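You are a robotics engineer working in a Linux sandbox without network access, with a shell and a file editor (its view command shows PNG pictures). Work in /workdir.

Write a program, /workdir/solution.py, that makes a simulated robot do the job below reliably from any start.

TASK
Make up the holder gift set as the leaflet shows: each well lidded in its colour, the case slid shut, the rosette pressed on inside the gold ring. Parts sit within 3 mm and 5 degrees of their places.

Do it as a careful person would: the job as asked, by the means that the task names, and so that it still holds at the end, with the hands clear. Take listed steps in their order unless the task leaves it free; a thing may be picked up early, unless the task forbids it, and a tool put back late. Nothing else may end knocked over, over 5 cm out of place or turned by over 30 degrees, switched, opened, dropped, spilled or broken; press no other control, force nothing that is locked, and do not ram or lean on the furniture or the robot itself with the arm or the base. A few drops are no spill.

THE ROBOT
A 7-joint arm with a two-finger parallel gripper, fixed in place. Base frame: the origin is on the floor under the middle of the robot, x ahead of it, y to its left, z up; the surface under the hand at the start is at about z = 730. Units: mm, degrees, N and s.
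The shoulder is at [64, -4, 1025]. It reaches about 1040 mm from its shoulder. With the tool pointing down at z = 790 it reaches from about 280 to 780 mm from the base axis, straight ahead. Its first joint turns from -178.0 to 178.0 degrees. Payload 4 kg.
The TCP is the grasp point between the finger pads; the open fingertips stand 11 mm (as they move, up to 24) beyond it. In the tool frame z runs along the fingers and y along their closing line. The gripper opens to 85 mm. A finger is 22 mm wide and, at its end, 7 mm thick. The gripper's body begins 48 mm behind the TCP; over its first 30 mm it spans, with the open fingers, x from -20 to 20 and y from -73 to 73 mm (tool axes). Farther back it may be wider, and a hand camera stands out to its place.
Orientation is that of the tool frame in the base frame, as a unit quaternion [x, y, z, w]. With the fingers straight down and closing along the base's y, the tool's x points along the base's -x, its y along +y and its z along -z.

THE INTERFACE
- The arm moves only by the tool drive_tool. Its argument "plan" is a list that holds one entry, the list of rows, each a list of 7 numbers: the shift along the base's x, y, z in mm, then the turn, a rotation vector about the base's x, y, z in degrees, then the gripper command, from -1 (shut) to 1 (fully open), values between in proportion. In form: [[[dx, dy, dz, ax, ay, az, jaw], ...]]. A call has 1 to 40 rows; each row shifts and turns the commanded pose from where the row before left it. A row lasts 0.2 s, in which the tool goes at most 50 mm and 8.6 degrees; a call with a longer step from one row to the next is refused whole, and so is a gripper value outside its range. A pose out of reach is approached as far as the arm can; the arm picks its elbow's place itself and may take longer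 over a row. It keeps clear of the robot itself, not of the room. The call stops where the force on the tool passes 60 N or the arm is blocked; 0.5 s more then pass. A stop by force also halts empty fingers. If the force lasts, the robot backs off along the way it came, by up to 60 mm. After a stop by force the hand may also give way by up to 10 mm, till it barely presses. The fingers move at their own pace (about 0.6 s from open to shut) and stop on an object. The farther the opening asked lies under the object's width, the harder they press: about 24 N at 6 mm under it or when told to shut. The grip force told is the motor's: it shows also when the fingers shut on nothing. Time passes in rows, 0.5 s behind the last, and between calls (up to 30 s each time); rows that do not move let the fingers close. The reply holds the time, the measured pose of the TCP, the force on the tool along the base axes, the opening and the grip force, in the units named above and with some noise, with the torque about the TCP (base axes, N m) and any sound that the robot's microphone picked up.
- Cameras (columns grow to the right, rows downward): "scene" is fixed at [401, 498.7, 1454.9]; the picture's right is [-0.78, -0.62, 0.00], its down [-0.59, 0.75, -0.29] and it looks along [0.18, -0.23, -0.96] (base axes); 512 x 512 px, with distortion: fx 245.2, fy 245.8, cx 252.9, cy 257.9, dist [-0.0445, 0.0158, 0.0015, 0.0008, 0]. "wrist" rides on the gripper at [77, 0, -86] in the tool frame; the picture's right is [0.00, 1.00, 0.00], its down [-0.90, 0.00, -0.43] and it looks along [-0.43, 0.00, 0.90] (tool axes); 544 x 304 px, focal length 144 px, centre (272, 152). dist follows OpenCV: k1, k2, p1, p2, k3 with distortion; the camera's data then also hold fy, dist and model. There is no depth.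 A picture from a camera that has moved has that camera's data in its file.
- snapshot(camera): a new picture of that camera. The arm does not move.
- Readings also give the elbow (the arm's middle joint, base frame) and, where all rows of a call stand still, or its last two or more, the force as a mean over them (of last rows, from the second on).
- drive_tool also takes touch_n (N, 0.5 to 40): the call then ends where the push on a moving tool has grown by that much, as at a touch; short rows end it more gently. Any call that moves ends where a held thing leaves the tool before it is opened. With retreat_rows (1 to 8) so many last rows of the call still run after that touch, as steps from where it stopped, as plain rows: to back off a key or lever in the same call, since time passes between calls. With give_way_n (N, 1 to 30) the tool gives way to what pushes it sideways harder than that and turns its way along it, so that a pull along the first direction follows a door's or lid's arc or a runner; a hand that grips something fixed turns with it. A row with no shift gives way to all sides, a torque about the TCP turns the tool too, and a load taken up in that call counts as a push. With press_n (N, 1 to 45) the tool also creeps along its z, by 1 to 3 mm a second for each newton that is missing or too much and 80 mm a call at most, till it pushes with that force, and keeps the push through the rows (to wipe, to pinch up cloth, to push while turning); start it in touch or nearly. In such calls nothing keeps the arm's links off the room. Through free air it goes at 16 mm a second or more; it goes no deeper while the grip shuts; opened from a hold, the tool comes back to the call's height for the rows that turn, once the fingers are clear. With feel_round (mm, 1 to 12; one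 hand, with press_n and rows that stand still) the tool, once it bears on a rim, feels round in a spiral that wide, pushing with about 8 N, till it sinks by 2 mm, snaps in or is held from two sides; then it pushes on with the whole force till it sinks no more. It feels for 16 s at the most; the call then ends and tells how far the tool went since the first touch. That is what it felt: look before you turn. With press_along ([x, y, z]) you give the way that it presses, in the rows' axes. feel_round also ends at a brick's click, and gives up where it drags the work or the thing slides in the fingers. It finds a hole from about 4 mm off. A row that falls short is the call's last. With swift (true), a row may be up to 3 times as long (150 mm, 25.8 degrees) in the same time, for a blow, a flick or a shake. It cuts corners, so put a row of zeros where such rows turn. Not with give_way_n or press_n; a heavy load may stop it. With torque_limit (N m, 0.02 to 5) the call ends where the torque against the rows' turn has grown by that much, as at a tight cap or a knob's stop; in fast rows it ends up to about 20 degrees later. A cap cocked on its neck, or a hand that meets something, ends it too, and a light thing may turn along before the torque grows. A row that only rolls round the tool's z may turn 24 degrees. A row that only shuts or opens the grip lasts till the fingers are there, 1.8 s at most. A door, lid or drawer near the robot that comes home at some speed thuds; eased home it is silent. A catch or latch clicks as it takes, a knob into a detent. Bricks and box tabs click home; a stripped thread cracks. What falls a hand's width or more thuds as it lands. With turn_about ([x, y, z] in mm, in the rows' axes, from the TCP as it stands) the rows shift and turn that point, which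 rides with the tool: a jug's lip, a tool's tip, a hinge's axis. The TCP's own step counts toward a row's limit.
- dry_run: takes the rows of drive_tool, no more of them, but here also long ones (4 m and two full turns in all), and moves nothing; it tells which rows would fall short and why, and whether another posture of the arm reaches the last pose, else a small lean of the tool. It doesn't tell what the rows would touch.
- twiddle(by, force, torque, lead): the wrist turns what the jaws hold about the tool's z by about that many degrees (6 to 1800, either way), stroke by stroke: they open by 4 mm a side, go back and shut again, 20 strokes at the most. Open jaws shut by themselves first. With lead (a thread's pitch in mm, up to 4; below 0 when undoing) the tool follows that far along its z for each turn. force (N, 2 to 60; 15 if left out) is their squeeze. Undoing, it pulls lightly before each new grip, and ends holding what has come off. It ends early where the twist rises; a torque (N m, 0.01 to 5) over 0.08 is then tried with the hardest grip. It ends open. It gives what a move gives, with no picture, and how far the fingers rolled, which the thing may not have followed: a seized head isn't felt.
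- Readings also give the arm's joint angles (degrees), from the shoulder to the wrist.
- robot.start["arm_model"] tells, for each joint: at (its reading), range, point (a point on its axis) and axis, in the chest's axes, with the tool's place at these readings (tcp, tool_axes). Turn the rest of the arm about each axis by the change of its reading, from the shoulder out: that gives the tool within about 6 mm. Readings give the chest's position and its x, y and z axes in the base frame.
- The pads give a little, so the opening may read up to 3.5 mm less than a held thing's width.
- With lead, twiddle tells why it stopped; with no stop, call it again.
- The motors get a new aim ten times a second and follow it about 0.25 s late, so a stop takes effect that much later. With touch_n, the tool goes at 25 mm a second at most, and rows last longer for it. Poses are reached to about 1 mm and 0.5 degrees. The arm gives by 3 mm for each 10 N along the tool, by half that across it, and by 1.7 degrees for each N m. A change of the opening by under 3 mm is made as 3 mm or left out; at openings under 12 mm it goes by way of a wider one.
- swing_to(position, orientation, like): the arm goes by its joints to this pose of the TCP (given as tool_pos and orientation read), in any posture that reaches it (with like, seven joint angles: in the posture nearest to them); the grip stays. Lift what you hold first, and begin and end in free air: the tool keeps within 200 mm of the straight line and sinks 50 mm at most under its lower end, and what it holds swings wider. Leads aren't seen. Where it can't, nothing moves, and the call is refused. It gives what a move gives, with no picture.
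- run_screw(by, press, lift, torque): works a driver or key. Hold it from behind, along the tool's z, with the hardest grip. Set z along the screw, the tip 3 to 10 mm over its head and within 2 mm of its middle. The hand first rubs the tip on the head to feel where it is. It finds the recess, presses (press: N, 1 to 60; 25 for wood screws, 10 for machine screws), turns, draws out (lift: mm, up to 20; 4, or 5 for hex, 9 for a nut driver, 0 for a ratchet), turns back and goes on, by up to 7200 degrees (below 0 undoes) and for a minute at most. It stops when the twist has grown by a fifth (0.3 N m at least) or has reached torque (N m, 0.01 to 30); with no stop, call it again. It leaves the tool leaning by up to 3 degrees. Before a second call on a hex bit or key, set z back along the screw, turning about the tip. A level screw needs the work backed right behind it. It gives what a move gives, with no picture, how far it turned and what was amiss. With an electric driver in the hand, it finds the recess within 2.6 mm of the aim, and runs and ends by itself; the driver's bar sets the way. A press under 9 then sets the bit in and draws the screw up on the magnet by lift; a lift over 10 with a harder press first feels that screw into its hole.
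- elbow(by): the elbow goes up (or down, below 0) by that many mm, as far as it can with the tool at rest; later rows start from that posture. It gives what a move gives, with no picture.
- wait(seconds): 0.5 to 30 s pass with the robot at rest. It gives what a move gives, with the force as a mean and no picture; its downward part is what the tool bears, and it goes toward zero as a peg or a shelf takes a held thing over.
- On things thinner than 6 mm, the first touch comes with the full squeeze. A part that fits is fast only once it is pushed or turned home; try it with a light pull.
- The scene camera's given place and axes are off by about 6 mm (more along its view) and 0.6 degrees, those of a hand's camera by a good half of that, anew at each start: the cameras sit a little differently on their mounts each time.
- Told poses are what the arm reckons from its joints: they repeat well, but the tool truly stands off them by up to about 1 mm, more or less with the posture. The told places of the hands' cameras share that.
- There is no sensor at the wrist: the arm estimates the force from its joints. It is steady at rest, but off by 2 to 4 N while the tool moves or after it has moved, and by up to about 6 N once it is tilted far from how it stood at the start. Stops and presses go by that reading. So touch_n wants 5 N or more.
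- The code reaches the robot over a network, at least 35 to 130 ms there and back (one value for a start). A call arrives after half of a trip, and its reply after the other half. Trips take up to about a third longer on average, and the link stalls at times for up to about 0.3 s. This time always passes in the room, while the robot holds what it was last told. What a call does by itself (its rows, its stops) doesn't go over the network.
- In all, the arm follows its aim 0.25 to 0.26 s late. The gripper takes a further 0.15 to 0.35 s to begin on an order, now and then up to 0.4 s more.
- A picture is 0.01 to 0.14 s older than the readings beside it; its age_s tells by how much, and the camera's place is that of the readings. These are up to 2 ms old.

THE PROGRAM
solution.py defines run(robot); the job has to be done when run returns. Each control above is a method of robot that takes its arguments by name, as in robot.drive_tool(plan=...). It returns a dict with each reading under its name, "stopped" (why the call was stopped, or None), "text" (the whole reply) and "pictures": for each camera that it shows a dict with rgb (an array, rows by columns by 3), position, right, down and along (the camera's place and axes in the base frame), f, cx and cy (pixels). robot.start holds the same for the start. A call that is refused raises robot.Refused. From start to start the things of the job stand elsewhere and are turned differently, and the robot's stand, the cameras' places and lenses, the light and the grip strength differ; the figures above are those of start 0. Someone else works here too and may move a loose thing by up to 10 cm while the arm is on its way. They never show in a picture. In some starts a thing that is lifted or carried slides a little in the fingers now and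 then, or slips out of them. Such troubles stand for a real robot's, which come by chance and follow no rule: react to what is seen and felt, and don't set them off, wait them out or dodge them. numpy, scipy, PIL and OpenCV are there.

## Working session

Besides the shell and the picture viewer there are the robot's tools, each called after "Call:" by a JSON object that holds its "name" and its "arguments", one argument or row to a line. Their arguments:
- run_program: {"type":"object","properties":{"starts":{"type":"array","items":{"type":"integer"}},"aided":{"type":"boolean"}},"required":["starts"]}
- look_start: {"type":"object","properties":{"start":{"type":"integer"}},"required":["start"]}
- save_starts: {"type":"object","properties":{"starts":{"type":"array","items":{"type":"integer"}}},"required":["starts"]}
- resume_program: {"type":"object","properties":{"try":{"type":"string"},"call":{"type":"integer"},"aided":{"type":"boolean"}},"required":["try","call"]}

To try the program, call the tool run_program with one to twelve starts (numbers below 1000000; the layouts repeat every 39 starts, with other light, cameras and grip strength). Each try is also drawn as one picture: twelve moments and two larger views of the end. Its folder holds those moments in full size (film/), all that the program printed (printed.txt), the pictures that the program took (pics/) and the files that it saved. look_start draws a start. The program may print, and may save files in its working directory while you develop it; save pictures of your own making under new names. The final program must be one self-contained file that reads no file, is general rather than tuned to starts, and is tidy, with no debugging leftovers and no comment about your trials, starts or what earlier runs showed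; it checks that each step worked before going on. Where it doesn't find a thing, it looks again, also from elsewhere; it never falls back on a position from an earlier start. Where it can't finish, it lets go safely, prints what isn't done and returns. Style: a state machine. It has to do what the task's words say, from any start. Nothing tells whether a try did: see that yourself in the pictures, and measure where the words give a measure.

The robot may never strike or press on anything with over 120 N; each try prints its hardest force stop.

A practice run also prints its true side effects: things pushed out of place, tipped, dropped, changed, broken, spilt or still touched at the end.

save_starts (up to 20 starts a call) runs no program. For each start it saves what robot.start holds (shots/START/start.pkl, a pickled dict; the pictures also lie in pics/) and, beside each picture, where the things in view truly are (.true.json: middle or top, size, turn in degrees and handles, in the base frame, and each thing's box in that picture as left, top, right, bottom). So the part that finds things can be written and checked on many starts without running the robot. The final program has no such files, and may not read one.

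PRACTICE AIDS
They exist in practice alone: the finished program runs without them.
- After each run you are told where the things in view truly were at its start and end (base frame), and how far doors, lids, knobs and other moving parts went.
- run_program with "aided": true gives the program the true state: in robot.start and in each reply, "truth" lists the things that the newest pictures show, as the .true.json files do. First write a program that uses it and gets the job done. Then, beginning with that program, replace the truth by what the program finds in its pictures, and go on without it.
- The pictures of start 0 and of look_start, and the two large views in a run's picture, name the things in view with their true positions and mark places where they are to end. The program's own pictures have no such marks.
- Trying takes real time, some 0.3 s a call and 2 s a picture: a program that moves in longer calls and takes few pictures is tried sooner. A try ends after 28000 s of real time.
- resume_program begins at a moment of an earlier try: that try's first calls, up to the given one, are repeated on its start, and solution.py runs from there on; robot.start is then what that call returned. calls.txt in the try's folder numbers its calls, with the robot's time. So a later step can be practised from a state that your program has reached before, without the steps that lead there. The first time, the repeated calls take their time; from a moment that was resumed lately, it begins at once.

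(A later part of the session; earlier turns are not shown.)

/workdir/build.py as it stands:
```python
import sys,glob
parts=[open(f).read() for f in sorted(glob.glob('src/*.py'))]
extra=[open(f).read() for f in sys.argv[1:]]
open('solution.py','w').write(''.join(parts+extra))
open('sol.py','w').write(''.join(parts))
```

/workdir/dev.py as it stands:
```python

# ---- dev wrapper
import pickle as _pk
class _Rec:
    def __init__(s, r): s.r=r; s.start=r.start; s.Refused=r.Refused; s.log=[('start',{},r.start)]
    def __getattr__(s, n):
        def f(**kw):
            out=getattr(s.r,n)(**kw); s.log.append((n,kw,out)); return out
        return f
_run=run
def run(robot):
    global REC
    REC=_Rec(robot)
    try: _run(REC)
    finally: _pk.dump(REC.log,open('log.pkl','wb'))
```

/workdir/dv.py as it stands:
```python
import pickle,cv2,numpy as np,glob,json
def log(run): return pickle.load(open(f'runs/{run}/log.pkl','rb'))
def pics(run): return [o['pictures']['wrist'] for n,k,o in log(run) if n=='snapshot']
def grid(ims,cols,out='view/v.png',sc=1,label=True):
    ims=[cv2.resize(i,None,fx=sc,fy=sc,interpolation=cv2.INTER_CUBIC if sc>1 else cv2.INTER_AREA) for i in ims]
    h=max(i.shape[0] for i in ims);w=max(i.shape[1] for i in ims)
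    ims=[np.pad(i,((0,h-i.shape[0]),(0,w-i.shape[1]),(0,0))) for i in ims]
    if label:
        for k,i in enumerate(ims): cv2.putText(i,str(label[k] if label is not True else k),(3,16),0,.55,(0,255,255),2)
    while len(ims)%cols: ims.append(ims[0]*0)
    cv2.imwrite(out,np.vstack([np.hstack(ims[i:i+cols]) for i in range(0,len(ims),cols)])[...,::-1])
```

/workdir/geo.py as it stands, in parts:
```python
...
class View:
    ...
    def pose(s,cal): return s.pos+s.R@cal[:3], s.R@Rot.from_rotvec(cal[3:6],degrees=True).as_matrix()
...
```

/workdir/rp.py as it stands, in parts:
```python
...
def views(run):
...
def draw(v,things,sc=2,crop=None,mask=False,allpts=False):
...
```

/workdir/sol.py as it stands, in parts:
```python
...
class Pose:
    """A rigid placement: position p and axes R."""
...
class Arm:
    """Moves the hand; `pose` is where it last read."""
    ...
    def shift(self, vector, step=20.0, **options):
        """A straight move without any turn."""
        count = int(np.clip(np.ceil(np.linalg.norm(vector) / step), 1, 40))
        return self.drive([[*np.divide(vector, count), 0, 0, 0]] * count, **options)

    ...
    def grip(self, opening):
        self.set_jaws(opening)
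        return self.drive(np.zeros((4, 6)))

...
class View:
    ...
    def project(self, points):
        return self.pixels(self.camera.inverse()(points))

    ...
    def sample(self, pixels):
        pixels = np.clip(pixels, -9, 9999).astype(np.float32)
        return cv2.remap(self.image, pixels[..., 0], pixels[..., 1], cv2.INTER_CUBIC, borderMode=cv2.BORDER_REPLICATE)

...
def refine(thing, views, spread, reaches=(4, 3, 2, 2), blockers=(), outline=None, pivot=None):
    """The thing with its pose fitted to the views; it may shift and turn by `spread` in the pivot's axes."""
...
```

Call:
{"name": "run_program", "arguments": {
  "starts": [13],
  "aided": true
}}

```text
start 13: the program ran to its end; ended at 105 s after 74 calls; force stops 0; side effects: none; picture: runs/010_start13/film.png
truly, at the start (base frame, mm): waxed holder block middle [264.0, 434.0, 746.0], turned 52.0 degrees; waxed holder block middle [296.0, 343.0, 746.0], turned 52.0 degrees; waxed holder block middle [386.0, 642.0, 746.0], turned 79.0 degrees; knobbed lid middle [355.0, 283.0, 743.0], turned -148.0 degrees; knobbed lid middle [388.0, 449.0, 743.0], turned 42.0 degrees; knobbed lid middle [485.0, 211.0, 743.0], turned -70.0 degrees; knobbed lid middle [186.0, 514.0, 743.0], turned 50.0 degrees; knobbed lid middle [469.0, 571.0, 743.0], turned 27.0 degrees; knobbed lid middle [753.0, 253.0, 743.0], turned -7.0 degrees; sliding fretwork lid middle [612.0, 33.0, 752.0], turned -45.0 degrees; stick-on rosette middle [335.0, 498.0, 740.0], turned -45.0 degrees; wooden collar middle [100.0, 554.0, 754.0], turned -49.0 degrees; presentation case middle [525.0, 356.0, 766.0], turned -45.0 degrees; narrow ribbon reel middle [59.0, 595.0, 763.0], turned 130.0 degrees
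truly, at the end (base frame, mm): waxed holder block middle [264.0, 434.0, 746.0], turned 52.0 degrees; waxed holder block middle [296.0, 343.0, 746.0], turned 52.0 degrees; waxed holder block middle [386.0, 642.0, 746.0], turned 79.0 degrees; knobbed lid middle [388.0, 449.0, 743.0], turned 42.0 degrees; knobbed lid middle [485.0, 211.0, 743.0], turned -70.0 degrees; knobbed lid middle [186.0, 514.0, 743.0], turned 50.0 degrees; knobbed lid middle [469.0, 571.0, 743.0], turned 27.0 degrees; knobbed lid middle [753.0, 253.0, 743.0], turned -7.0 degrees; sliding fretwork lid middle [612.0, 33.0, 752.0], turned -45.0 degrees; stick-on rosette middle [335.0, 498.0, 740.0], turned -45.0 degrees; presentation case middle [525.0, 356.0, 766.0], turned -45.0 degrees; wooden collar middle [100.0, 554.0, 754.0], turned -49.0 degrees; narrow ribbon reel middle [59.0, 595.0, 763.0], turned 130.0 degrees; narrow ribbon reel middle [18.0, 636.0, 763.0], turned 130.0 degrees; leaflet middle [739.0, 529.0, 863.0], turned -48.0 degrees; narrow ribbon reel middle [-23.0, 677.0, 763.0], turned 130.0 degrees
case [526.5 356.7 730. ] -45.09 0.72 [ 1.08 -6.36  5.16  0.11 -0.15  0.06]
[('green lid', 73.0, -130.0), ('red lid', 235.0, 89.0), ('cover', 284.0, -167.0), ('block', -154.0, -172.0), ('block', -241.0, -130.0), ('block', -302.0, 104.0), ('red lid', -70.0, -173.0), ('yellow lid', -164.0, -32.0), ('yellow lid', -353.0, -128.0), ('rosette', -237.0, -34.0), ('green lid', -193.0, 112.0), ('leaflet', 28.0, 181.0)]
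(0, 0, 0) read [ 0.3  -0.43 -0.47] cam [ 0.07  0.05 -0.99] [-0.01  0.    0.  ]
(0, 0, 0) read [ 0.3  -0.43 -0.57] cam [ 0.07  0.05 -0.99] [-0.01  0.01  0.01]
(0, 0, 0.5) read [ 0.3  -0.43 -0.47] cam [ 0.08  0.06 -0.99] [-0.01  0.    0.01]
(0, 0, 0.5) read [ 0.09 -0.36  0.73] cam [-0.1   0.24  0.08] [0.02 0.02 0.01]
(0, 0, 1) read [ 0.37 -0.5   1.73] cam [0.04 0.21 1.1 ] [-0.    0.02 -0.  ]
(0, 0, -0.5) read [ 0.44 -0.43  1.73] cam [0.05 0.21 1.1 ] [-0.    0.01 -0.  ]
(0, 0, -0.5) read [ 0.3  -0.29  0.53] cam [ 0.07  0.05 -0.09] [-0.01  0.01  0.01]
(0, 0, -1) read [ 0.37 -0.36 -0.47] cam [ 0.    0.27 -0.99] [-0.01  0.01  0.01]
(-5, 0, 0) read [-4.58 -0.79  0.43] cam [-5.01 -0.07 -0.11] [ 0.01 -0.    0.01]
(-5, 0, 0) read [-9.32 -0.59 -0.57] cam [-9.79 -0.35 -0.91] [ 0.01 -0.01  0.01]
(5, 0, 0) read [-4.79 -0.58 -0.57] cam [-5.14 -0.18 -1.08] [-0.02  0.03  0.  ]
(5, 0, 0) read [ 0.02 -0.57 -0.47] cam [-0.23  0.26 -0.73] [0.03 0.02 0.01]
(0, 0, 0) read [-0.13 -0.57 -0.57] cam [-0.38  0.25 -0.72] [0.02 0.02 0.01]
rosette pressed on cost 1 pitch 0 roll -2 [336.  499.2 730. ] 0.0
48 48.0 0.1 [-1.7, -1.1, 3.2]
    [[335.0, 498.0, 740.0, 44.0, 44.0, 21.0]] 0.1
45 45.2 0.0 [0.5, -2.7, -0.2]
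    [[335.0, 498.0, 740.0, 44.0, 44.0, 21.0]] 0.0
42 42.0 0.1 [0.0, -1.3, 2.6]
    [[335.0, 498.0, 740.0, 44.0, 44.0, 21.0]] 0.1
39 39.5 0.0 [0.2, -1.8, 0.5]
    [[335.0, 498.0, 740.0, 44.0, 44.0, 21.0]] 0.0
```

```bash
cd /workdir; cat >> rp.py <<'EOF'
def ortho(v,pose,xr,yr,res,grid=5,gain=170):
    xs=np.arange(xr[0],xr[1],res); ys=np.arange(yr[1],yr[0],-res)
    P=pose(np.stack([*np.meshgrid(xs,ys),np.zeros((len(ys),len(xs)))],-1))
    im=(255*np.clip(v.sample(v.project(P))*gain/255,0,1)**.7).astype(np.uint8)
    if grid:
        for x in np.arange(np.ceil(xr[0]/grid)*grid,xr[1],grid):
            for y in np.arange(np.ceil(yr[0]/grid)*grid,yr[1],grid):
                cv2.circle(im,(int(round((x-xr[0])/res)),int(round((yr[1]-y)/res))),1,(0,0,255) if (x%10 or y%10) else (0,255,255),-1)
    return im
EOF
python3 - <<'EOF'
from rp import *
V,case=views('010_start13')
E=case.pose@Pose((122,0,0),np.array([[0,1,0],[0,0,1],[1,0,0.]]).T)
ims=[]
for k in (8,9,10):
    c=refine(case,[V[k]],(1.5,1.5,1,0,0,.3),(3,2,2)); print(c.score,c.pose.p-case.pose.p)
    E=c.pose@Pose((122,0,0),np.array([[0,1,0],[0,0,1],[1,0,0.]]).T)
    ims+= [ortho(V[k],E,(-72,-42),(50,80),.075),ortho(V[k],E,(42,72),(50,80),.075)]
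ims+=[draw(V[8],[],4,(case.pose((122,30,60)),400,400)),draw(V[9],[],3,(case.pose((122,0,60)),400,400))]
grid(ims,4)
EOF
cat > exp3.py <<'EOF'

def run(robot):
    a=Arm(robot)
    for w in (36,33,30,27):
        a.grip(w); o=REC.log[-1][2]; print(w,o['gripper_width'],o['grasp_force'],o['wrist_force'])
        a.shift(Z*15,3); r=robot.snapshot(camera='wrist'); t=[t['centre']+t['size'] for t in r['truth'] if 'rosette' in t['name']]; print('   ',t,REC.log[-2][2]['grasp_force']); a.shift(Z*-15,3)
        if t[0][2]>750: break
    a.grip(60); a.shift(Z*60,10); robot.snapshot(camera='wrist')
EOF
python3 build.py exp3.py dev.py; tail -6 runs/010_start13/calls.txt | cut -c1-150
```

```text
0.3486238532110092 [-0.56  0.84  0.21]
0.26605504587155965 [0.33 0.32 0.59]
0.13761467889908258 [-0.3  -0.3   0.08]
69 99.5 s drive_tool
70 99.5 s snapshot
71 101.1 s drive_tool
72 102.8 s drive_tool
73 104.6 s drive_tool
74 104.6 s snapshot
```

View /workdir/view/v.png

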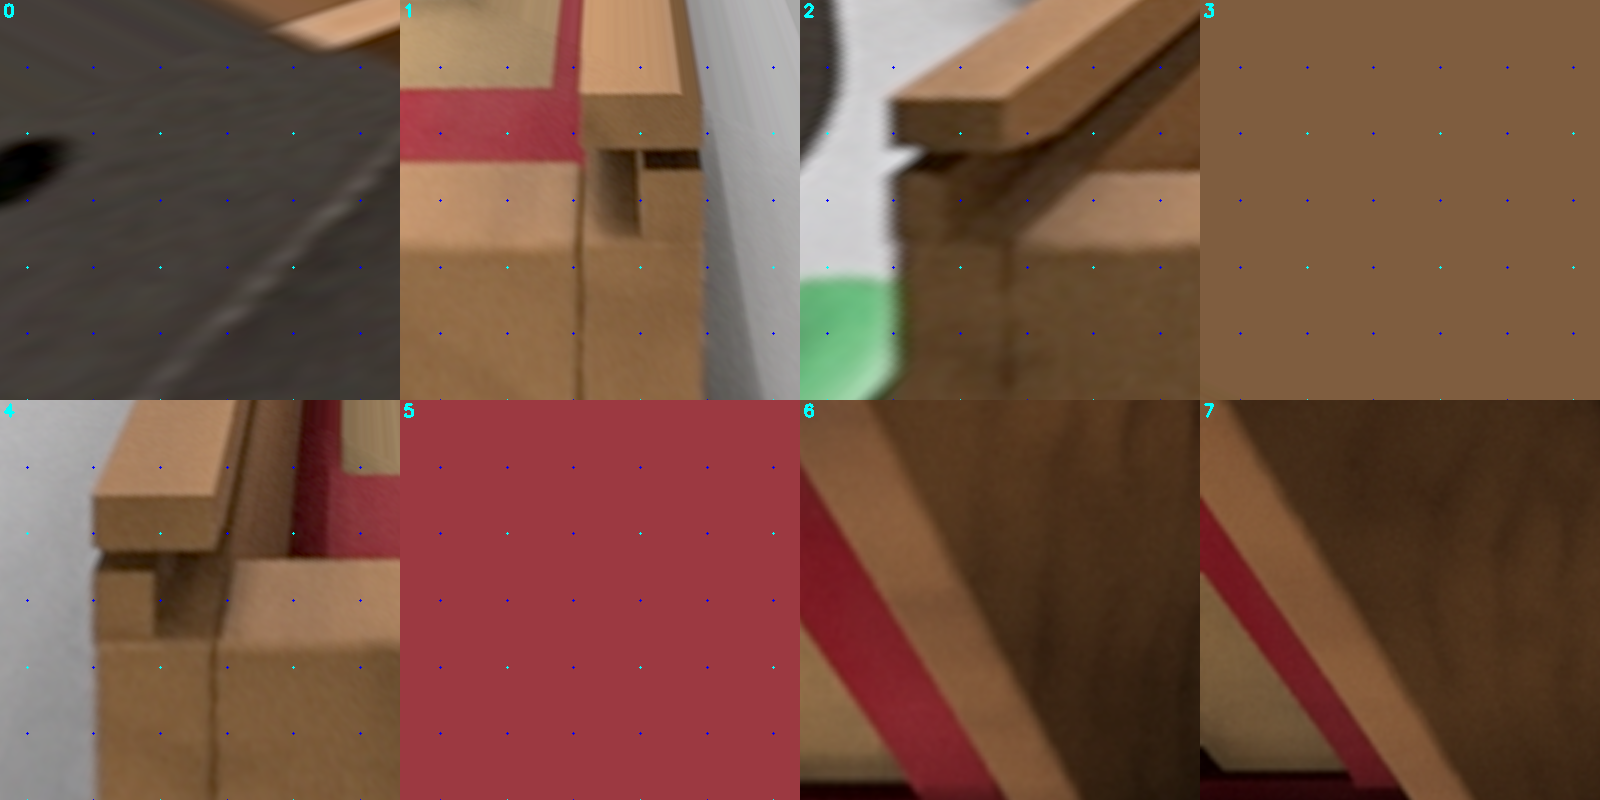

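Call:
{"name": "resume_program", "arguments": {
  "try": "010_start13",
  "call": 71,
  "aided": true
}}

```text
start 13: the program ran to its end; ended at 124 s after 19 calls; force stops 0; side effects: set rosette broken; picture: runs/011_start13/film.png
truly, at the start (base frame, mm): waxed holder block middle [264.0, 434.0, 746.0], turned 52.0 degrees; waxed holder block middle [296.0, 343.0, 746.0], turned 52.0 degrees; waxed holder block middle [386.0, 642.0, 746.0], turned 79.0 degrees; knobbed lid middle [355.0, 283.0, 743.0], turned -148.0 degrees; knobbed lid middle [388.0, 449.0, 743.0], turned 42.0 degrees; knobbed lid middle [485.0, 211.0, 743.0], turned -70.0 degrees; knobbed lid middle [186.0, 514.0, 743.0], turned 50.0 degrees; knobbed lid middle [469.0, 571.0, 743.0], turned 27.0 degrees; knobbed lid middle [753.0, 253.0, 743.0], turned -7.0 degrees; sliding fretwork lid middle [612.0, 33.0, 752.0], turned -45.0 degrees; stick-on rosette middle [335.0, 498.0, 740.0], turned -45.0 degrees; wooden collar middle [100.0, 554.0, 754.0], turned -49.0 degrees; presentation case middle [525.0, 356.0, 766.0], turned -45.0 degrees; narrow ribbon reel middle [59.0, 595.0, 763.0], turned 130.0 degrees
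truly, at the end (base frame, mm): waxed holder block middle [264.0, 434.0, 746.0], turned 52.0 degrees; waxed holder block middle [296.0, 343.0, 746.0], turned 52.0 degrees; waxed holder block middle [386.0, 642.0, 746.0], turned 79.0 degrees; knobbed lid middle [388.0, 449.0, 743.0], turned 42.0 degrees; knobbed lid middle [485.0, 211.0, 743.0], turned -70.0 degrees; knobbed lid middle [186.0, 514.0, 743.0], turned 50.0 degrees; knobbed lid middle [469.0, 571.0, 743.0], turned 27.0 degrees; knobbed lid middle [753.0, 253.0, 743.0], turned -7.0 degrees; sliding fretwork lid middle [612.0, 33.0, 752.0], turned -45.0 degrees; stick-on rosette middle [335.0, 497.0, 740.0], turned -51.0 degrees; presentation case middle [525.0, 356.0, 766.0], turned -45.0 degrees; wooden collar middle [100.0, 554.0, 754.0], turned -49.0 degrees; narrow ribbon reel middle [59.0, 595.0, 763.0], turned 130.0 degrees; narrow ribbon reel middle [18.0, 636.0, 763.0], turned 130.0 degrees; leaflet middle [739.0, 529.0, 863.0], turned -48.0 degrees; narrow ribbon reel middle [-23.0, 677.0, 763.0], turned 130.0 degrees
36 38.5 3.5 [0.3, -0.5, 1.5]
    [[335.0, 498.0, 740.0, 44.0, 44.0, 21.0]] 0.1
33 36.5 8.4 [0.5, -0.4, 7.6]
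    [[335.0, 497.0, 740.0, 44.0, 44.0, 21.0]] 0.0
30 33.5 9.4 [-0.6, -1.6, 10.0]
    [[335.0, 497.0, 748.0, 44.0, 44.0, 21.0]] 3.7
27 31.5 9.6 [-0.7, -3.7, 11.5]
    [[335.0, 497.0, 745.0, 44.0, 44.0, 21.0]] 3.5
```

```bash
cd /workdir; ls; wc -l src/*.py; cat src/a_head.py src/b_geom.py src/c_arm.py
```

```text
build.py
cols.py
dev.py
dv.py
exp1.py
exp2.py
exp3.py
fit1.pkl
fit1.py
fit2.pkl
fit2.py
geo.py
lay.py
leaf.py
lib0.py
mont.py
pics
rp.py
runs
shots
sol.py
solution.py
src
start0
t1.py
t2.py
t3.py
t4.py
t5.py
t6.py
t7.py
t8.py
view
vw.py
   34 src/a_head.py
   92 src/b_geom.py
   85 src/c_arm.py
  198 src/d_shapes.py
  192 src/e_sight.py
  164 src/f_find.py
  136 src/g_plan.py
  287 src/h_job.py
 1188 total
"""Make up the holder gift set: blocks into the case, a lid on each well, cover slid shut, rosette on.

The program is a state machine (see Job).  Everything is located with the hand camera, by fitting
edge models of the parts to its pictures.  Units: mm, degrees, N.
"""
import functools
import itertools

import cv2
import numpy as np
from scipy.spatial.transform import Rotation

X, Y, Z = np.eye(3)

# Robot
SHOULDER = np.array([60.0, 0.0, 1025.0])
WRIST_TO_TCP = 309.5
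REACH = 716.0                 # wrist centre from the shoulder, with the elbow still bent
INNER_RADIUS = 330.0          # paths keep this far from the first joint's axis
MAX_ROLL = 150.0              # of the hand from the arm's heading, to stay within the last joint's range
FULL_OPENING = 85.0
TABLE = 730.0

# The set.  The case's x points to its open end; the cover's x points to its lip, from the middle of the gold ring.
CASE_SIZE = (122.0, 65.1, 73.0)           # half length, half width, height
SILL, FELT, FLOOR = 61.6, 12.0, 6.3       # heights of the open end's wall, the insert and the pockets' floor
POCKETS = (-70.1, 0.0, 70.1)
BLOCK_SIZE = (46.0, 22.5, 32.6)
WELL = 21.5                               # from the block's middle
PLUG, DISC, KNOB = 6.5, 9.5, 25.6         # heights on a knobbed lid
COVER_ENDS, PLATE = (-112.5, 121.7), 4.0
LIP = (110.1, 53.7, 15.1)                 # inner face, half length, height
ROSETTE_TOP = 21.0


# ---------------------------------------------------------------- geometry

def wrap(angle, period=360.0):
    return (angle + period / 2) % period - period / 2


def turn(vector):
    return Rotation.from_rotvec(np.asarray(vector, float), degrees=True).as_matrix()


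def turn_of(matrix):
    return Rotation.from_matrix(matrix).as_rotvec(degrees=True)


def heading(vector):
    return float(np.degrees(np.arctan2(vector[1], vector[0])))


def bearing(point):
    """Direction of a point as seen from the shoulder."""
    return heading(point - SHOULDER)


def gap(a, b):
    """Level distance between two points."""
    return float(np.linalg.norm((a - b)[:2]))


class Pose:
    """A rigid placement: position p and axes R."""

    def __init__(self, p=(0, 0, 0), R=np.eye(3)):
        self.p = np.array(p, float)
        self.R = np.array(R, float)

    def __matmul__(self, other):
        return Pose(self(other.p), self.R @ other.R)

    def __call__(self, points):
        return np.asarray(points, float) @ self.R.T + self.p

    def inverse(self):
        return Pose(-self.p @ self.R, self.R.T)

    def shifted(self, shift):
        return Pose(self.p + shift, self.R)

    def nudged(self, step):
        """Shifted by step[:3] and turned by step[3:], both in the pose's own axes."""
        return self @ Pose(step[:3], turn(step[3:6]))

    @property
    def yaw(self):
        return heading(self.R[:, 0])

    @property
    def tilt(self):
        return float(np.degrees(np.arccos(np.clip(self.R[2, 2], -1, 1))))

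    def levelled(self, z=None):
        return flat(self.p[0], self.p[1], self.p[2] if z is None else z, self.yaw)


def flat(x, y, z, yaw=0.0):
    return Pose((x, y, z), turn(Z * yaw))


CAMERA = Pose((77.0, 0.0, -87.7), turn(Y * -25.5) @ turn(Z * 90))     # in the tool frame


def hand_axes(yaw, pitch=0.0, lean=0.0):
    """Fingers down, camera on the side `yaw`; pitch tips the fingers that way, lean tips them along the jaws."""
    return turn(Z * yaw) @ turn(Y * -pitch) @ turn(X * (180 + lean))


def stretch(hand):
    """Distance of the wrist centre from the shoulder."""
    return float(np.linalg.norm(hand(Z * -WRIST_TO_TCP) - SHOULDER))


def roll_of(hand):
    return wrap(hand.yaw - bearing(hand.p))


def within_reach(hand):
    """The pose, drawn level toward the shoulder as far as the arm's length demands."""
    arm = hand(Z * -WRIST_TO_TCP) - SHOULDER
    level = np.hypot(arm[0], arm[1])
    excess = level - np.sqrt((REACH + 4) ** 2 - arm[2] ** 2)
    return hand.shifted(-max(excess, 0) / level * arm * (1, 1, 0))


# ---------------------------------------------------------------- arm

class Arm:
    """Moves the hand; `pose` is where it last read."""

    def __init__(self, robot):
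        self.robot = robot
        self.jaw = 1.0
        self.note(robot.start)

    def note(self, reply):
        self.pose = Pose(reply["tool_pos"], Rotation.from_quat(reply["orientation"]).as_matrix())
        self.opening = reply["gripper_width"]
        self.force = np.array(reply["wrist_force"])
        return not reply["stopped"]

    def drive(self, rows, **options):
        """Rows of shift and turn.  False if the arm was stopped."""
        return self.note(self.robot.drive_tool(plan=[[[*map(float, row), self.jaw] for row in rows]], **options))

    def follow(self, poses, **options):
        """One row to each pose.  False if the arm was stopped or fell short."""
        for first in range(0, len(poses), 40):
            batch = poses[first:first + 40]
            rows = [[*(b.p - a.p), *turn_of(b.R @ a.R.T)] for a, b in zip([self.pose] + batch, batch)]
            if not self.drive(rows, **options):
                return False
            miss = self.pose.inverse() @ batch[-1]
            if np.linalg.norm(miss.p) > 9 or np.linalg.norm(turn_of(miss.R)) > 4:
                return False
        return True

    @staticmethod
    def path(start, goal, step, spin):
        """Poses from start to goal.  The hand rolls the way that its last joint allows."""
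        def tipping(pose):
            axis = np.cross(-Z, pose.R[:, 2])
            return axis / max(np.linalg.norm(axis), 1e-9) * (180 - pose.tilt)

        tips = [tipping(pose) for pose in (start, goal)]
        yaws = [heading((turn(-tip) @ pose.R)[:, 0]) for tip, pose in zip(tips, (start, goal))]
        yaws = [bearing(pose.p) + wrap(yaw - bearing(pose.p)) for yaw, pose in zip(yaws, (start, goal))]
        inner = min(INNER_RADIUS, gap(start.p, SHOULDER), gap(goal.p, SHOULDER))
        span = np.linalg.norm(goal.p - start.p)
        sweep = abs(yaws[1] - yaws[0]) + np.linalg.norm(tips[1] - tips[0])
        count = int(np.ceil(max(span / step, sweep / spin, 1)))
        shares = np.cumsum([0.35] + [1] * count + [0.35]) if count > 2 else np.arange(1.0, count + 1)
        poses = []
        for share in shares / shares[-1]:
            p = start.p + share * (goal.p - start.p)
            if span > 100:
                p[:2] = SHOULDER[:2] + (p - SHOULDER)[:2] * max(1, inner / gap(p, SHOULDER))
            tip, yaw = tips[0] + share * (tips[1] - tips[0]), yaws[0] + share * (yaws[1] - yaws[0])
            poses.append(Pose(p, turn(tip) @ hand_axes(yaw)))
        return poses

    def move(self, *goals, step=36.0, spin=7.0, **options):
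        poses, start = [], self.pose
        for goal in goals:
            poses += self.path(start, goal, step, spin)
            start = goal
        return self.follow(poses, **options)

    def shift(self, vector, step=20.0, **options):
        """A straight move without any turn."""
        count = int(np.clip(np.ceil(np.linalg.norm(vector) / step), 1, 40))
        return self.drive([[*np.divide(vector, count), 0, 0, 0]] * count, **options)

    def set_jaws(self, opening):
        """The opening that the next rows ask for."""
        self.jaw = float(np.clip(2 * opening / FULL_OPENING - 1, -1, 1))

    def grip(self, opening):
        self.set_jaws(opening)
        return self.drive(np.zeros((4, 6)))

    def unwind(self, goal):
        """Go to a pose with the elbow up and the last joint in the middle of its range."""
        posture = [bearing(goal.p), 25.0, 0.0, 85.0, 0.0, 70.0, 0.0]
        try:
            self.note(self.robot.swing_to(position=goal.p.tolist(), like=posture,
                                          orientation=Rotation.from_matrix(goal.R).as_quat().tolist()))
        except self.robot.Refused:
            self.move(goal)
```

```bash
cd /workdir; cat src/d_shapes.py src/e_sight.py
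```

```text
# ---------------------------------------------------------------- shapes

class Box:
    """A block of material, for tests of clearance and of what hides what."""

    def __init__(self, pose, half):
        self.pose, self.half = pose, np.array(half, float)

    @classmethod
    def between(cls, low, high):
        return cls(Pose(np.add(low, high) / 2), np.abs(np.subtract(high, low)) / 2)

    @classmethod
    def link(cls, start, end, thickness, width):
        """A link of the gripper between two points (y, z) of the tool frame."""
        span = np.subtract(end, start)
        pose = Pose((0, *np.add(start, end) / 2), turn(X * heading(span)))
        return cls(pose, (width / 2, np.linalg.norm(span) / 2, thickness / 2))

    def placed(self, pose):
        return type(self)(pose @ self.pose, self.half)

    def lattice(self, spacing=np.inf):
        """Points on the faces; by default the corners."""
        axes = [np.linspace(-1, 1, 2 + int(2 * half / spacing)) for half in self.half]
        points = np.array(list(itertools.product(*axes)))
        return self.pose(points[np.abs(points).max(1) == 1] * self.half)

    def distance(self, points):
        excess = np.abs(self.pose.inverse()(points)) - self.half
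        return np.linalg.norm(np.maximum(excess, 0), axis=1) + np.minimum(excess.max(1), 0)

    def hides(self, points, eye):
        local = self.pose.inverse()
        points = local(points)
        rays = local(eye) - points + 1e-9
        low, high = (0.5 - self.half - points) / rays, (self.half - 0.5 - points) / rays
        return np.maximum(np.minimum(low, high).max(1), 0) < np.minimum(np.maximum(low, high).min(1), 1)


class Drum(Box):
    """The upright cylinder inside a box."""

    def distance(self, points):
        points = self.pose.inverse()(points)
        excess = np.c_[np.hypot(points[:, 0], points[:, 1]) - self.half[0], np.abs(points[:, 2]) - self.half[2]]
        return np.linalg.norm(np.maximum(excess, 0), axis=1) + np.minimum(excess.max(1), 0)


def fingertip(opening):
    """How far the fingertips stand beyond the TCP."""
    return np.sqrt(57.0 ** 2 - (opening / 2 - 6) ** 2) - 32.7


def fingers(opening):
    tip, inner, links = fingertip(opening), opening / 2, []
    for side in (-1, 1):
        joint = (side * (inner + 24), tip - 52)
        links += [Box.link((side * (inner + 3.75), tip), (side * (inner + 3.75), tip - 38), 7.5, 22),
                  Box.link((side * (inner + 5), tip - 38), joint, 10, 27),
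                  Box.link((side * (inner + 7.7), tip - 41), (side * 12.7, -77), 12, 39),
                  Box.link(joint, (side * 60, -78), 14, 27)]
    return links


HAND_BODY = [Box.between((-20, -30, -78), (20, 30, -48)), Box.between((-38, -45, -230), (38, 45, -78)),
             Box.between((50, -21, -115), (100, 21, -75))]

# Colour weights that rise on going into a surface.
WARM, RED, GREEN, OCHRE = (1, 0, -1), (1, -1, 0), (-1, 1, 0), (0, 1, -1)
YELLOW, BRIGHT, WHITE, NOT_RED = (0.5, 0.5, -1), (0.4, 0.4, 0.2), (0, 0.3, 0.7), (-0.3, 1, -0.3)


class Outline:
    """Points along a thing's edges.  Across an edge, toward `inward`, the colour measure `tint` rises.

    An edge with `side` 1 or -1 counts only while the camera is, or is not, on its inward side.
    """

    FIELDS = ("point", "along", "inward", "tint", "side")

    def __init__(self, point, along, inward, tint, side=0):
        self.point = np.array(point, float)
        self.along, self.inward, self.tint = (np.broadcast_to(v, self.point.shape) for v in (along, inward, tint))
        self.side = np.broadcast_to(side, len(self.point))

    @classmethod
    def line(cls, start, end, inward, tint, spacing=7.0, side=0):
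        span = np.subtract(end, start)
        length = np.linalg.norm(span)
        steps = np.linspace(3, length - 3, 2 + int((length - 6) / spacing))
        return cls(start + np.outer(steps, span / length), span / length, inward, tint, side)

    @classmethod
    def ring(cls, centre, radius, sense, tint, count, side=0):
        """sense 1: the measure is higher inside."""
        outward = np.array([turn(Z * 360 * k / count)[:, 0] for k in range(count)])
        return cls(centre + radius * outward, np.cross(Z, outward), -sense * outward, tint, side)

    @classmethod
    def join(cls, pieces):
        return cls(*(np.concatenate([getattr(piece, field) for piece in pieces]) for field in cls.FIELDS))

    def placed(self, pose):
        return Outline(pose(self.point), self.along @ pose.R.T, self.inward @ pose.R.T, self.tint, self.side)


class Kind:
    """A sort of thing: its edges, its material, and the plain top face by which it is searched for."""

    def __init__(self, name, face, details, solids, period, rest=0.0):
        self.name, self.solids, self.period = name, solids, period
        self.face = Outline.join(face)
        self.outline = Outline.join(face + details)
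        self.rest = TABLE + rest          # height of its origin when it stands on the table


def case_kind():
    (a, b, top), face, details, solids = CASE_SIZE, [], [], []
    x, y = a - 9.0, b - 9.7
    for s in (-1, 1):
        face += [Outline.line((-a, s * b, top), (a, s * b, top), -s * Y, WARM),
                 Outline.line((-x, s * y, top), (a, s * y, top), s * Y, OCHRE)]
        details.append(Outline.line((a, s * b, top), (a, s * y, top), -X, WARM))
        solids.append(Box.between((-a, s * y, 0), (a, s * b, top)))
        for centre, (z, side) in itertools.product(POCKETS, ((FELT + 0.5, -1), (FLOOR + 1, 1))):
            details += [Outline.line((centre + s * 23.6, -47.3, z), (centre + s * 23.6, 47.3, z), -s * X, NOT_RED, 9, side),
                        Outline.line((centre - 23.6, s * 47.3, z), (centre + 23.6, s * 47.3, z), -s * Y, NOT_RED, 9, side)]
    for s, z, edges in ((-1, top, face), (1, SILL, details)):
        edges += [Outline.line((s * a, -y, z), (s * a, y, z), -s * X, WARM, 5),
                  Outline.line((s * x, -y, z), (s * x, y, z), s * X, OCHRE, 5)]
        solids.append(Box.between((s * x, -y, 0), (s * a, y, z)))
    return Kind("case", face, details, solids, 360)


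def block_kind():
    (a, b, top), face = BLOCK_SIZE, []
    for s in (-1, 1):
        face += [Outline.line((-a, s * b, top), (a, s * b, top), -s * Y, BRIGHT),
                 Outline.line((s * a, -b, top), (s * a, b, top), -s * X, BRIGHT),
                 Outline.ring((s * WELL, 0, top), 19.5, -1, BRIGHT, 24)]
    return Kind("block", face, [], [Box.between((-a, -b, 0), (a, b, top))], 180)


def lid_kind(name, tint):
    face = [Outline.ring((0, 0, DISC), 20.8, 1, tint, 60, side=1), Outline.ring((0, 0, PLUG), 20.8, 1, tint, 60, side=-1)]
    solids = [Drum.between((-7, -7, DISC), (7, 7, KNOB)), Drum.between((-21, -21, 0), (21, 21, DISC))]
    return Kind(name, face, [], solids, 0)


PETALS = [flat(x, y, 0, yaw) for x in (-88, -66, -44, 44, 66, 88) for y in (-33, -11, 11, 33) for yaw in (45, 135, 225, 315)]


def cover_kind():
    (front, back), b, (lip, lip_b, lip_top) = COVER_ENDS, 59.7, LIP
    face = [Outline.line((front, 5 - b, 0), (front, b - 5, 0), X, WARM, 5),
            Outline.line((lip, -lip_b, lip_top), (lip, lip_b, lip_top), X, RED),
            Outline.line((back, -lip_b, lip_top), (back, lip_b, lip_top), -X, RED)]
    details = []
    for s in (-1, 1):
        face.append(Outline.line((front + 6, s * b, 0), (back, s * b, 0), -s * Y, WARM))
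        details.append(Outline.line((lip, s * lip_b, lip_top), (back, s * lip_b, lip_top), -s * Y, RED, 3))
    petal = Outline([(6.5, -2, 0), (6.5, 2, 0)], X, [-Y, Y], WARM)
    details += [petal.placed(pose) for pose in PETALS]
    solids = [Box.between((lip, -lip_b, 0), (back, lip_b, lip_top)), Box.between((front, -b, -PLATE), (back, b, 0))]
    return Kind("cover", face, details, solids, 360, rest=16.0)


def rosette_kind():
    face = [Outline.ring((0, 0, 7), 20, 1, WARM, 32)]
    return Kind("rosette", face, [], [Drum.between((-22, -22, 0), (22, 22, ROSETTE_TOP))], 0)


def leaflet_kind():
    """A sheet on a stand; its origin is the middle of its foot, and it leans back along y."""
    face = [Outline.line((-210, 0, 0), (210, 0, 0), Y, WHITE)]
    details = [Outline.line((s * 210, 0, 0), SHEET((s * 210, 297, 0)), -s * X, WHITE) for s in (-1, 1)]
    return Kind("leaflet", face, details, [Box.between((-212, 0, -30), (212, 297, 0)).placed(SHEET)], 360)


SHEET = Pose(R=turn(X * 63))
CASE, BLOCK, COVER, ROSETTE, LEAFLET = case_kind(), block_kind(), cover_kind(), rosette_kind(), leaflet_kind()
CASE_BULK = Box.between((-CASE_SIZE[0], -CASE_SIZE[1], 0), CASE_SIZE)
LIDS = {"red": lid_kind("red lid", RED), "yellow": lid_kind("yellow lid", YELLOW), "green": lid_kind("green lid", GREEN)}


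class Thing:
    def __init__(self, kind, pose, score=1.0):
        self.kind, self.pose, self.score = kind, pose, score

    @property
    def solids(self):
        return [solid.placed(self.pose) for solid in self.kind.solids]

    def turned(self, yaw):
        return Thing(self.kind, self.pose @ flat(0, 0, 0, yaw), self.score)


# ---------------------------------------------------------------- sight

class Eye:
    """What has been learnt about the hand camera: how it sits on its mount, and the table's colour."""

    def __init__(self):
        self.mount = np.zeros(6)
        self.grey = None


class View:
    """One picture of the hand camera, in units of the table's colour."""

    def __init__(self, picture, eye, opening, margin=4):
        axes = np.array([picture["right"], picture["down"], picture["along"]], float).T
        self.told = Pose(picture["position"], Rotation.from_matrix(axes).as_matrix())
        self.hand = self.told @ CAMERA.inverse()
        self.eye, self.f = eye, picture["f"]
        self.centre = np.array([picture["cx"], picture["cy"]]) - 0.5
        self.clear = np.zeros(picture["rgb"].shape[:2], np.uint8)
        self.clear[3:-30, 3:-3] = 1
        for link in fingers(opening) + HAND_BODY[:1]:
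            self.block_out(link.placed(self.hand), margin)
        rgb = picture["rgb"].astype(np.float32)
        self.grey = self.table_colour(rgb) if eye.grey is None else eye.grey
        self.image = rgb / self.grey

    @property
    def camera(self):
        return self.told.nudged(self.eye.mount)

    def table_colour(self, rgb):
        """The commonest plain colour on the upper half of the picture."""
        pixels = rgb[:len(rgb) // 2:3, ::3].reshape(-1, 3)
        colour = np.median(pixels, axis=0)
        for spread in (0.3, 0.2, 0.12):
            near = np.abs(pixels / np.maximum(colour, 1) - 1).max(1) < spread
            colour = np.median(pixels[near], axis=0) if near.any() else colour
        return np.maximum(colour, 1)

    def pixels(self, local):
        """Where points given in the camera's frame show."""
        return self.f * local[..., :2] / np.maximum(local[..., 2:], 1.0) + self.centre

    def project(self, points):
        return self.pixels(self.camera.inverse()(points))

    def block_out(self, solid, margin):
        corners = self.camera.inverse()(solid.lattice(10))
        corners = corners[corners[:, 2] > 15]
        if len(corners):
            hull = cv2.convexHull(self.pixels(corners).round().astype(np.int32))
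            cv2.fillConvexPoly(self.clear, hull, 0)
            cv2.polylines(self.clear, [hull], True, 0, 2 * margin)

    def shows(self, pixels):
        size = np.array(self.clear.shape[::-1]) - 1
        columns, rows = np.moveaxis(np.clip(pixels.round(), 0, size).astype(int), -1, 0)
        return self.clear[rows, columns] > 0

    def sample(self, pixels):
        pixels = np.clip(pixels, -9, 9999).astype(np.float32)
        return cv2.remap(self.image, pixels[..., 0], pixels[..., 1], cv2.INTER_CUBIC, borderMode=cv2.BORDER_REPLICATE)

    def sees(self, points, blockers=()):
        seen = self.shows(self.project(points))
        for solid in blockers:
            seen &= ~solid.hides(points, self.camera.p)
        return seen

    def colours(self, points, blockers=()):
        """The colours at those of the points that are in view."""
        return self.sample(self.project(points)[None])[0][self.sees(points, blockers)]

    def plan(self, frame, radius, cell, blockers=()):
        """The picture laid onto the plane z = 0 of a frame (rows along y), and where it holds."""
        steps = np.arange(-int(radius / cell), int(radius / cell) + 1) * cell
        points = frame(np.stack([*np.meshgrid(steps, steps), np.zeros((len(steps),) * 2)], -1))
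        return self.sample(self.project(points)), self.sees(points.reshape(-1, 3), blockers).reshape(points.shape[:2]), steps

    def edges(self, outline, local, solids, reach):
        """Look for the outline's edges, within `reach` pixels of where the pose `local` (camera frame) puts them.

        Gives the points' numbers, the pixels found, the directions across, and how many points were in view.
        """
        eye = local.inverse().p
        points = local(outline.point)
        pixels = self.pixels(points)
        along, inward = (self.pixels(points + 0.2 * way @ local.R.T) - pixels for way in (outline.along, outline.inward))
        along /= np.linalg.norm(along, axis=1, keepdims=True) + 1e-9
        across = along[:, ::-1] * (-1, 1)
        width = (inward * across).sum(1)
        across *= np.sign(width)[:, None]
        seen = (points[:, 2] > 20) & self.shows(pixels) & (np.abs(width) > 0.03)
        seen &= outline.side * ((eye - outline.point) * outline.inward).sum(1) >= 0
        for solid in solids:
            seen &= ~solid.hides(outline.point, eye)

        steps = np.arange(-reach - 1.5, reach + 1.6, 0.5)
        line = pixels[:, None] + steps[:, None] * across[:, None]
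        profile = sum(self.sample(line + k * along[:, None]) for k in (-1, 0, 1)) / 3
        profile = (profile * outline.tint[:, None]).sum(2)
        slope = (profile[:, 4:] + profile[:, 3:-1] - profile[:, 1:-3] - profile[:, :-4]) / 3
        before, peak, after, steps = slope[:, :-2], slope[:, 1:-1], slope[:, 2:], steps[3:-3]
        merit = np.where((peak >= before) & (peak > after) & (peak > 0.04), peak * np.exp(-0.8 * (steps / reach) ** 2), 0)
        numbers = np.flatnonzero(seen & (merit.max(1) > 0))
        best = numbers, merit[numbers].argmax(1)
        offset = steps[best[1]] + 0.25 * (before[best] - after[best]) / (before[best] + after[best] - 2 * peak[best])
        return numbers, pixels[numbers] + offset[:, None] * across[numbers], across[numbers], int(seen.sum())


def fit_edges(views, outline, solids, place, spread, reaches):
    """Find x such that the outline, at place(x, k) in the camera frame of view k, lies on the pictures' edges.

    `spread` tells how far each entry of x may be from zero.  Also gives the share of edge points that agree.
    """
    spread = np.array(spread, float)
    free = np.flatnonzero(spread)
    x = np.zeros(len(spread))

    def misses(x):
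        return np.concatenate([((view.pixels(place(x, k)(outline.point[numbers])) - pixels) * across).sum(1)
                               for k, (view, (numbers, pixels, across, _)) in enumerate(zip(views, found))])

    for reach in reaches:
        found = [view.edges(outline, place(x, k), solids, reach) for k, view in enumerate(views)]
        miss = misses(x)
        if len(miss) < 10:
            return x, 0.0
        slopes = np.array([misses(x + 0.01 * np.eye(len(x))[k]) - miss for k in free]).T / 0.01
        prior, step = 0.5 / spread[free] ** 2, np.zeros(len(free))
        for tolerance in (0.6 * reach, 0.3 * reach, 0.2 * reach, 0.2 * reach):
            weighted = slopes.T / (1 + ((miss + slopes @ step) / tolerance) ** 2)
            step = -np.linalg.solve(weighted @ slopes + np.diag(prior), weighted @ miss + prior * x[free])
        x[free] += step
    in_view = sum(count for *_, count in found)
    return x, float((np.abs(misses(x)) < 0.8).sum() / max(in_view, 0.25 * len(outline.point)))


def refine(thing, views, spread, reaches=(4, 3, 2, 2), blockers=(), outline=None, pivot=None):
    """The thing with its pose fitted to the views; it may shift and turn by `spread` in the pivot's axes."""
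    pivot = pivot or thing.pose
    rest = pivot.inverse() @ thing.pose
    cameras = [view.camera.inverse() for view in views]
    solids = thing.kind.solids + [solid.placed(thing.pose.inverse()) for solid in blockers]
    x, score = fit_edges(views, outline or thing.kind.outline, solids,
                         lambda x, k: cameras[k] @ pivot.nudged(x) @ rest, spread, reaches)
    return Thing(thing.kind, pivot.nudged(x) @ rest, score)


def calibrate(case, views):
    """Fit the camera's mount and the case together, to views from different sides."""
    def place(x, k):
        sway = np.r_[x[12 + 3 * k:15 + 3 * k], 0, 0, 0]
        return views[k].told.nudged(x[6:12] + sway).inverse() @ case.pose.nudged(x[:6])

    spread = [15, 15, 0, 0, 0, 3] + [3.0] * 3 + [0.4] * 3 + [0.4] * 3 * len(views)
    x, score = fit_edges(views, CASE.outline, CASE.solids, place, spread, (9, 7, 5, 4, 3, 2, 2, 2))
    return Thing(CASE, case.pose.nudged(x[:6]), score), x[6:12]


def search(view, kind, centre, radius, base, cell, count, least, blockers=()):
    """Level poses, with the origin at height `base`, at which the kind's top face shows best."""
    face = kind.face
    top = np.median(face.point[:, 2])
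    frame = flat(centre[0], centre[1], base + top)
    size = int(np.linalg.norm(face.point[:, :2], axis=1).max() / cell) + 2
    image, clear, steps = view.plan(frame, radius + size * cell, cell, blockers)
    tints, groups = np.unique(face.tint, axis=0, return_inverse=True)
    slopes = []
    for tint in tints:
        measure = cv2.GaussianBlur(image @ tint.astype(np.float32), (0, 0), 0.9)
        slope = np.array(np.gradient(measure))[::-1]
        slopes.append(slope * clear / np.maximum(np.linalg.norm(slope, axis=0), 0.04))

    yaws = np.arange(0, kind.period or 1, max(4.0, 100.0 / size))
    scores = np.zeros((len(yaws), *clear.shape), np.float32)
    for score, yaw in zip(scores, yaws):
        turned = face.placed(flat(0, 0, 0, yaw))
        columns, rows = (turned.point[:, :2] / cell).round().astype(int).T + size
        for group, axis in itertools.product(range(len(tints)), range(2)):
            kernel = np.zeros((2 * size + 1,) * 2, np.float32)
            np.add.at(kernel, (rows, columns), turned.inward[:, axis] * (groups.ravel() == group) / len(rows))
            score += cv2.filter2D(slopes[group][axis], -1, kernel, borderType=cv2.BORDER_CONSTANT)

    best = scores.max(0) * (np.hypot(*np.meshgrid(steps, steps)) <= radius)
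    rows, columns = np.nonzero((best > least) & (best == cv2.dilate(best, np.ones((7, 7)))))
    order = np.argsort(-best[rows, columns])[:count]
    return [Thing(kind, flat(*frame((steps[c], steps[r], -top)), yaws[scores[:, r, c].argmax()]), best[r, c])
            for r, c in zip(rows[order], columns[order])]
```

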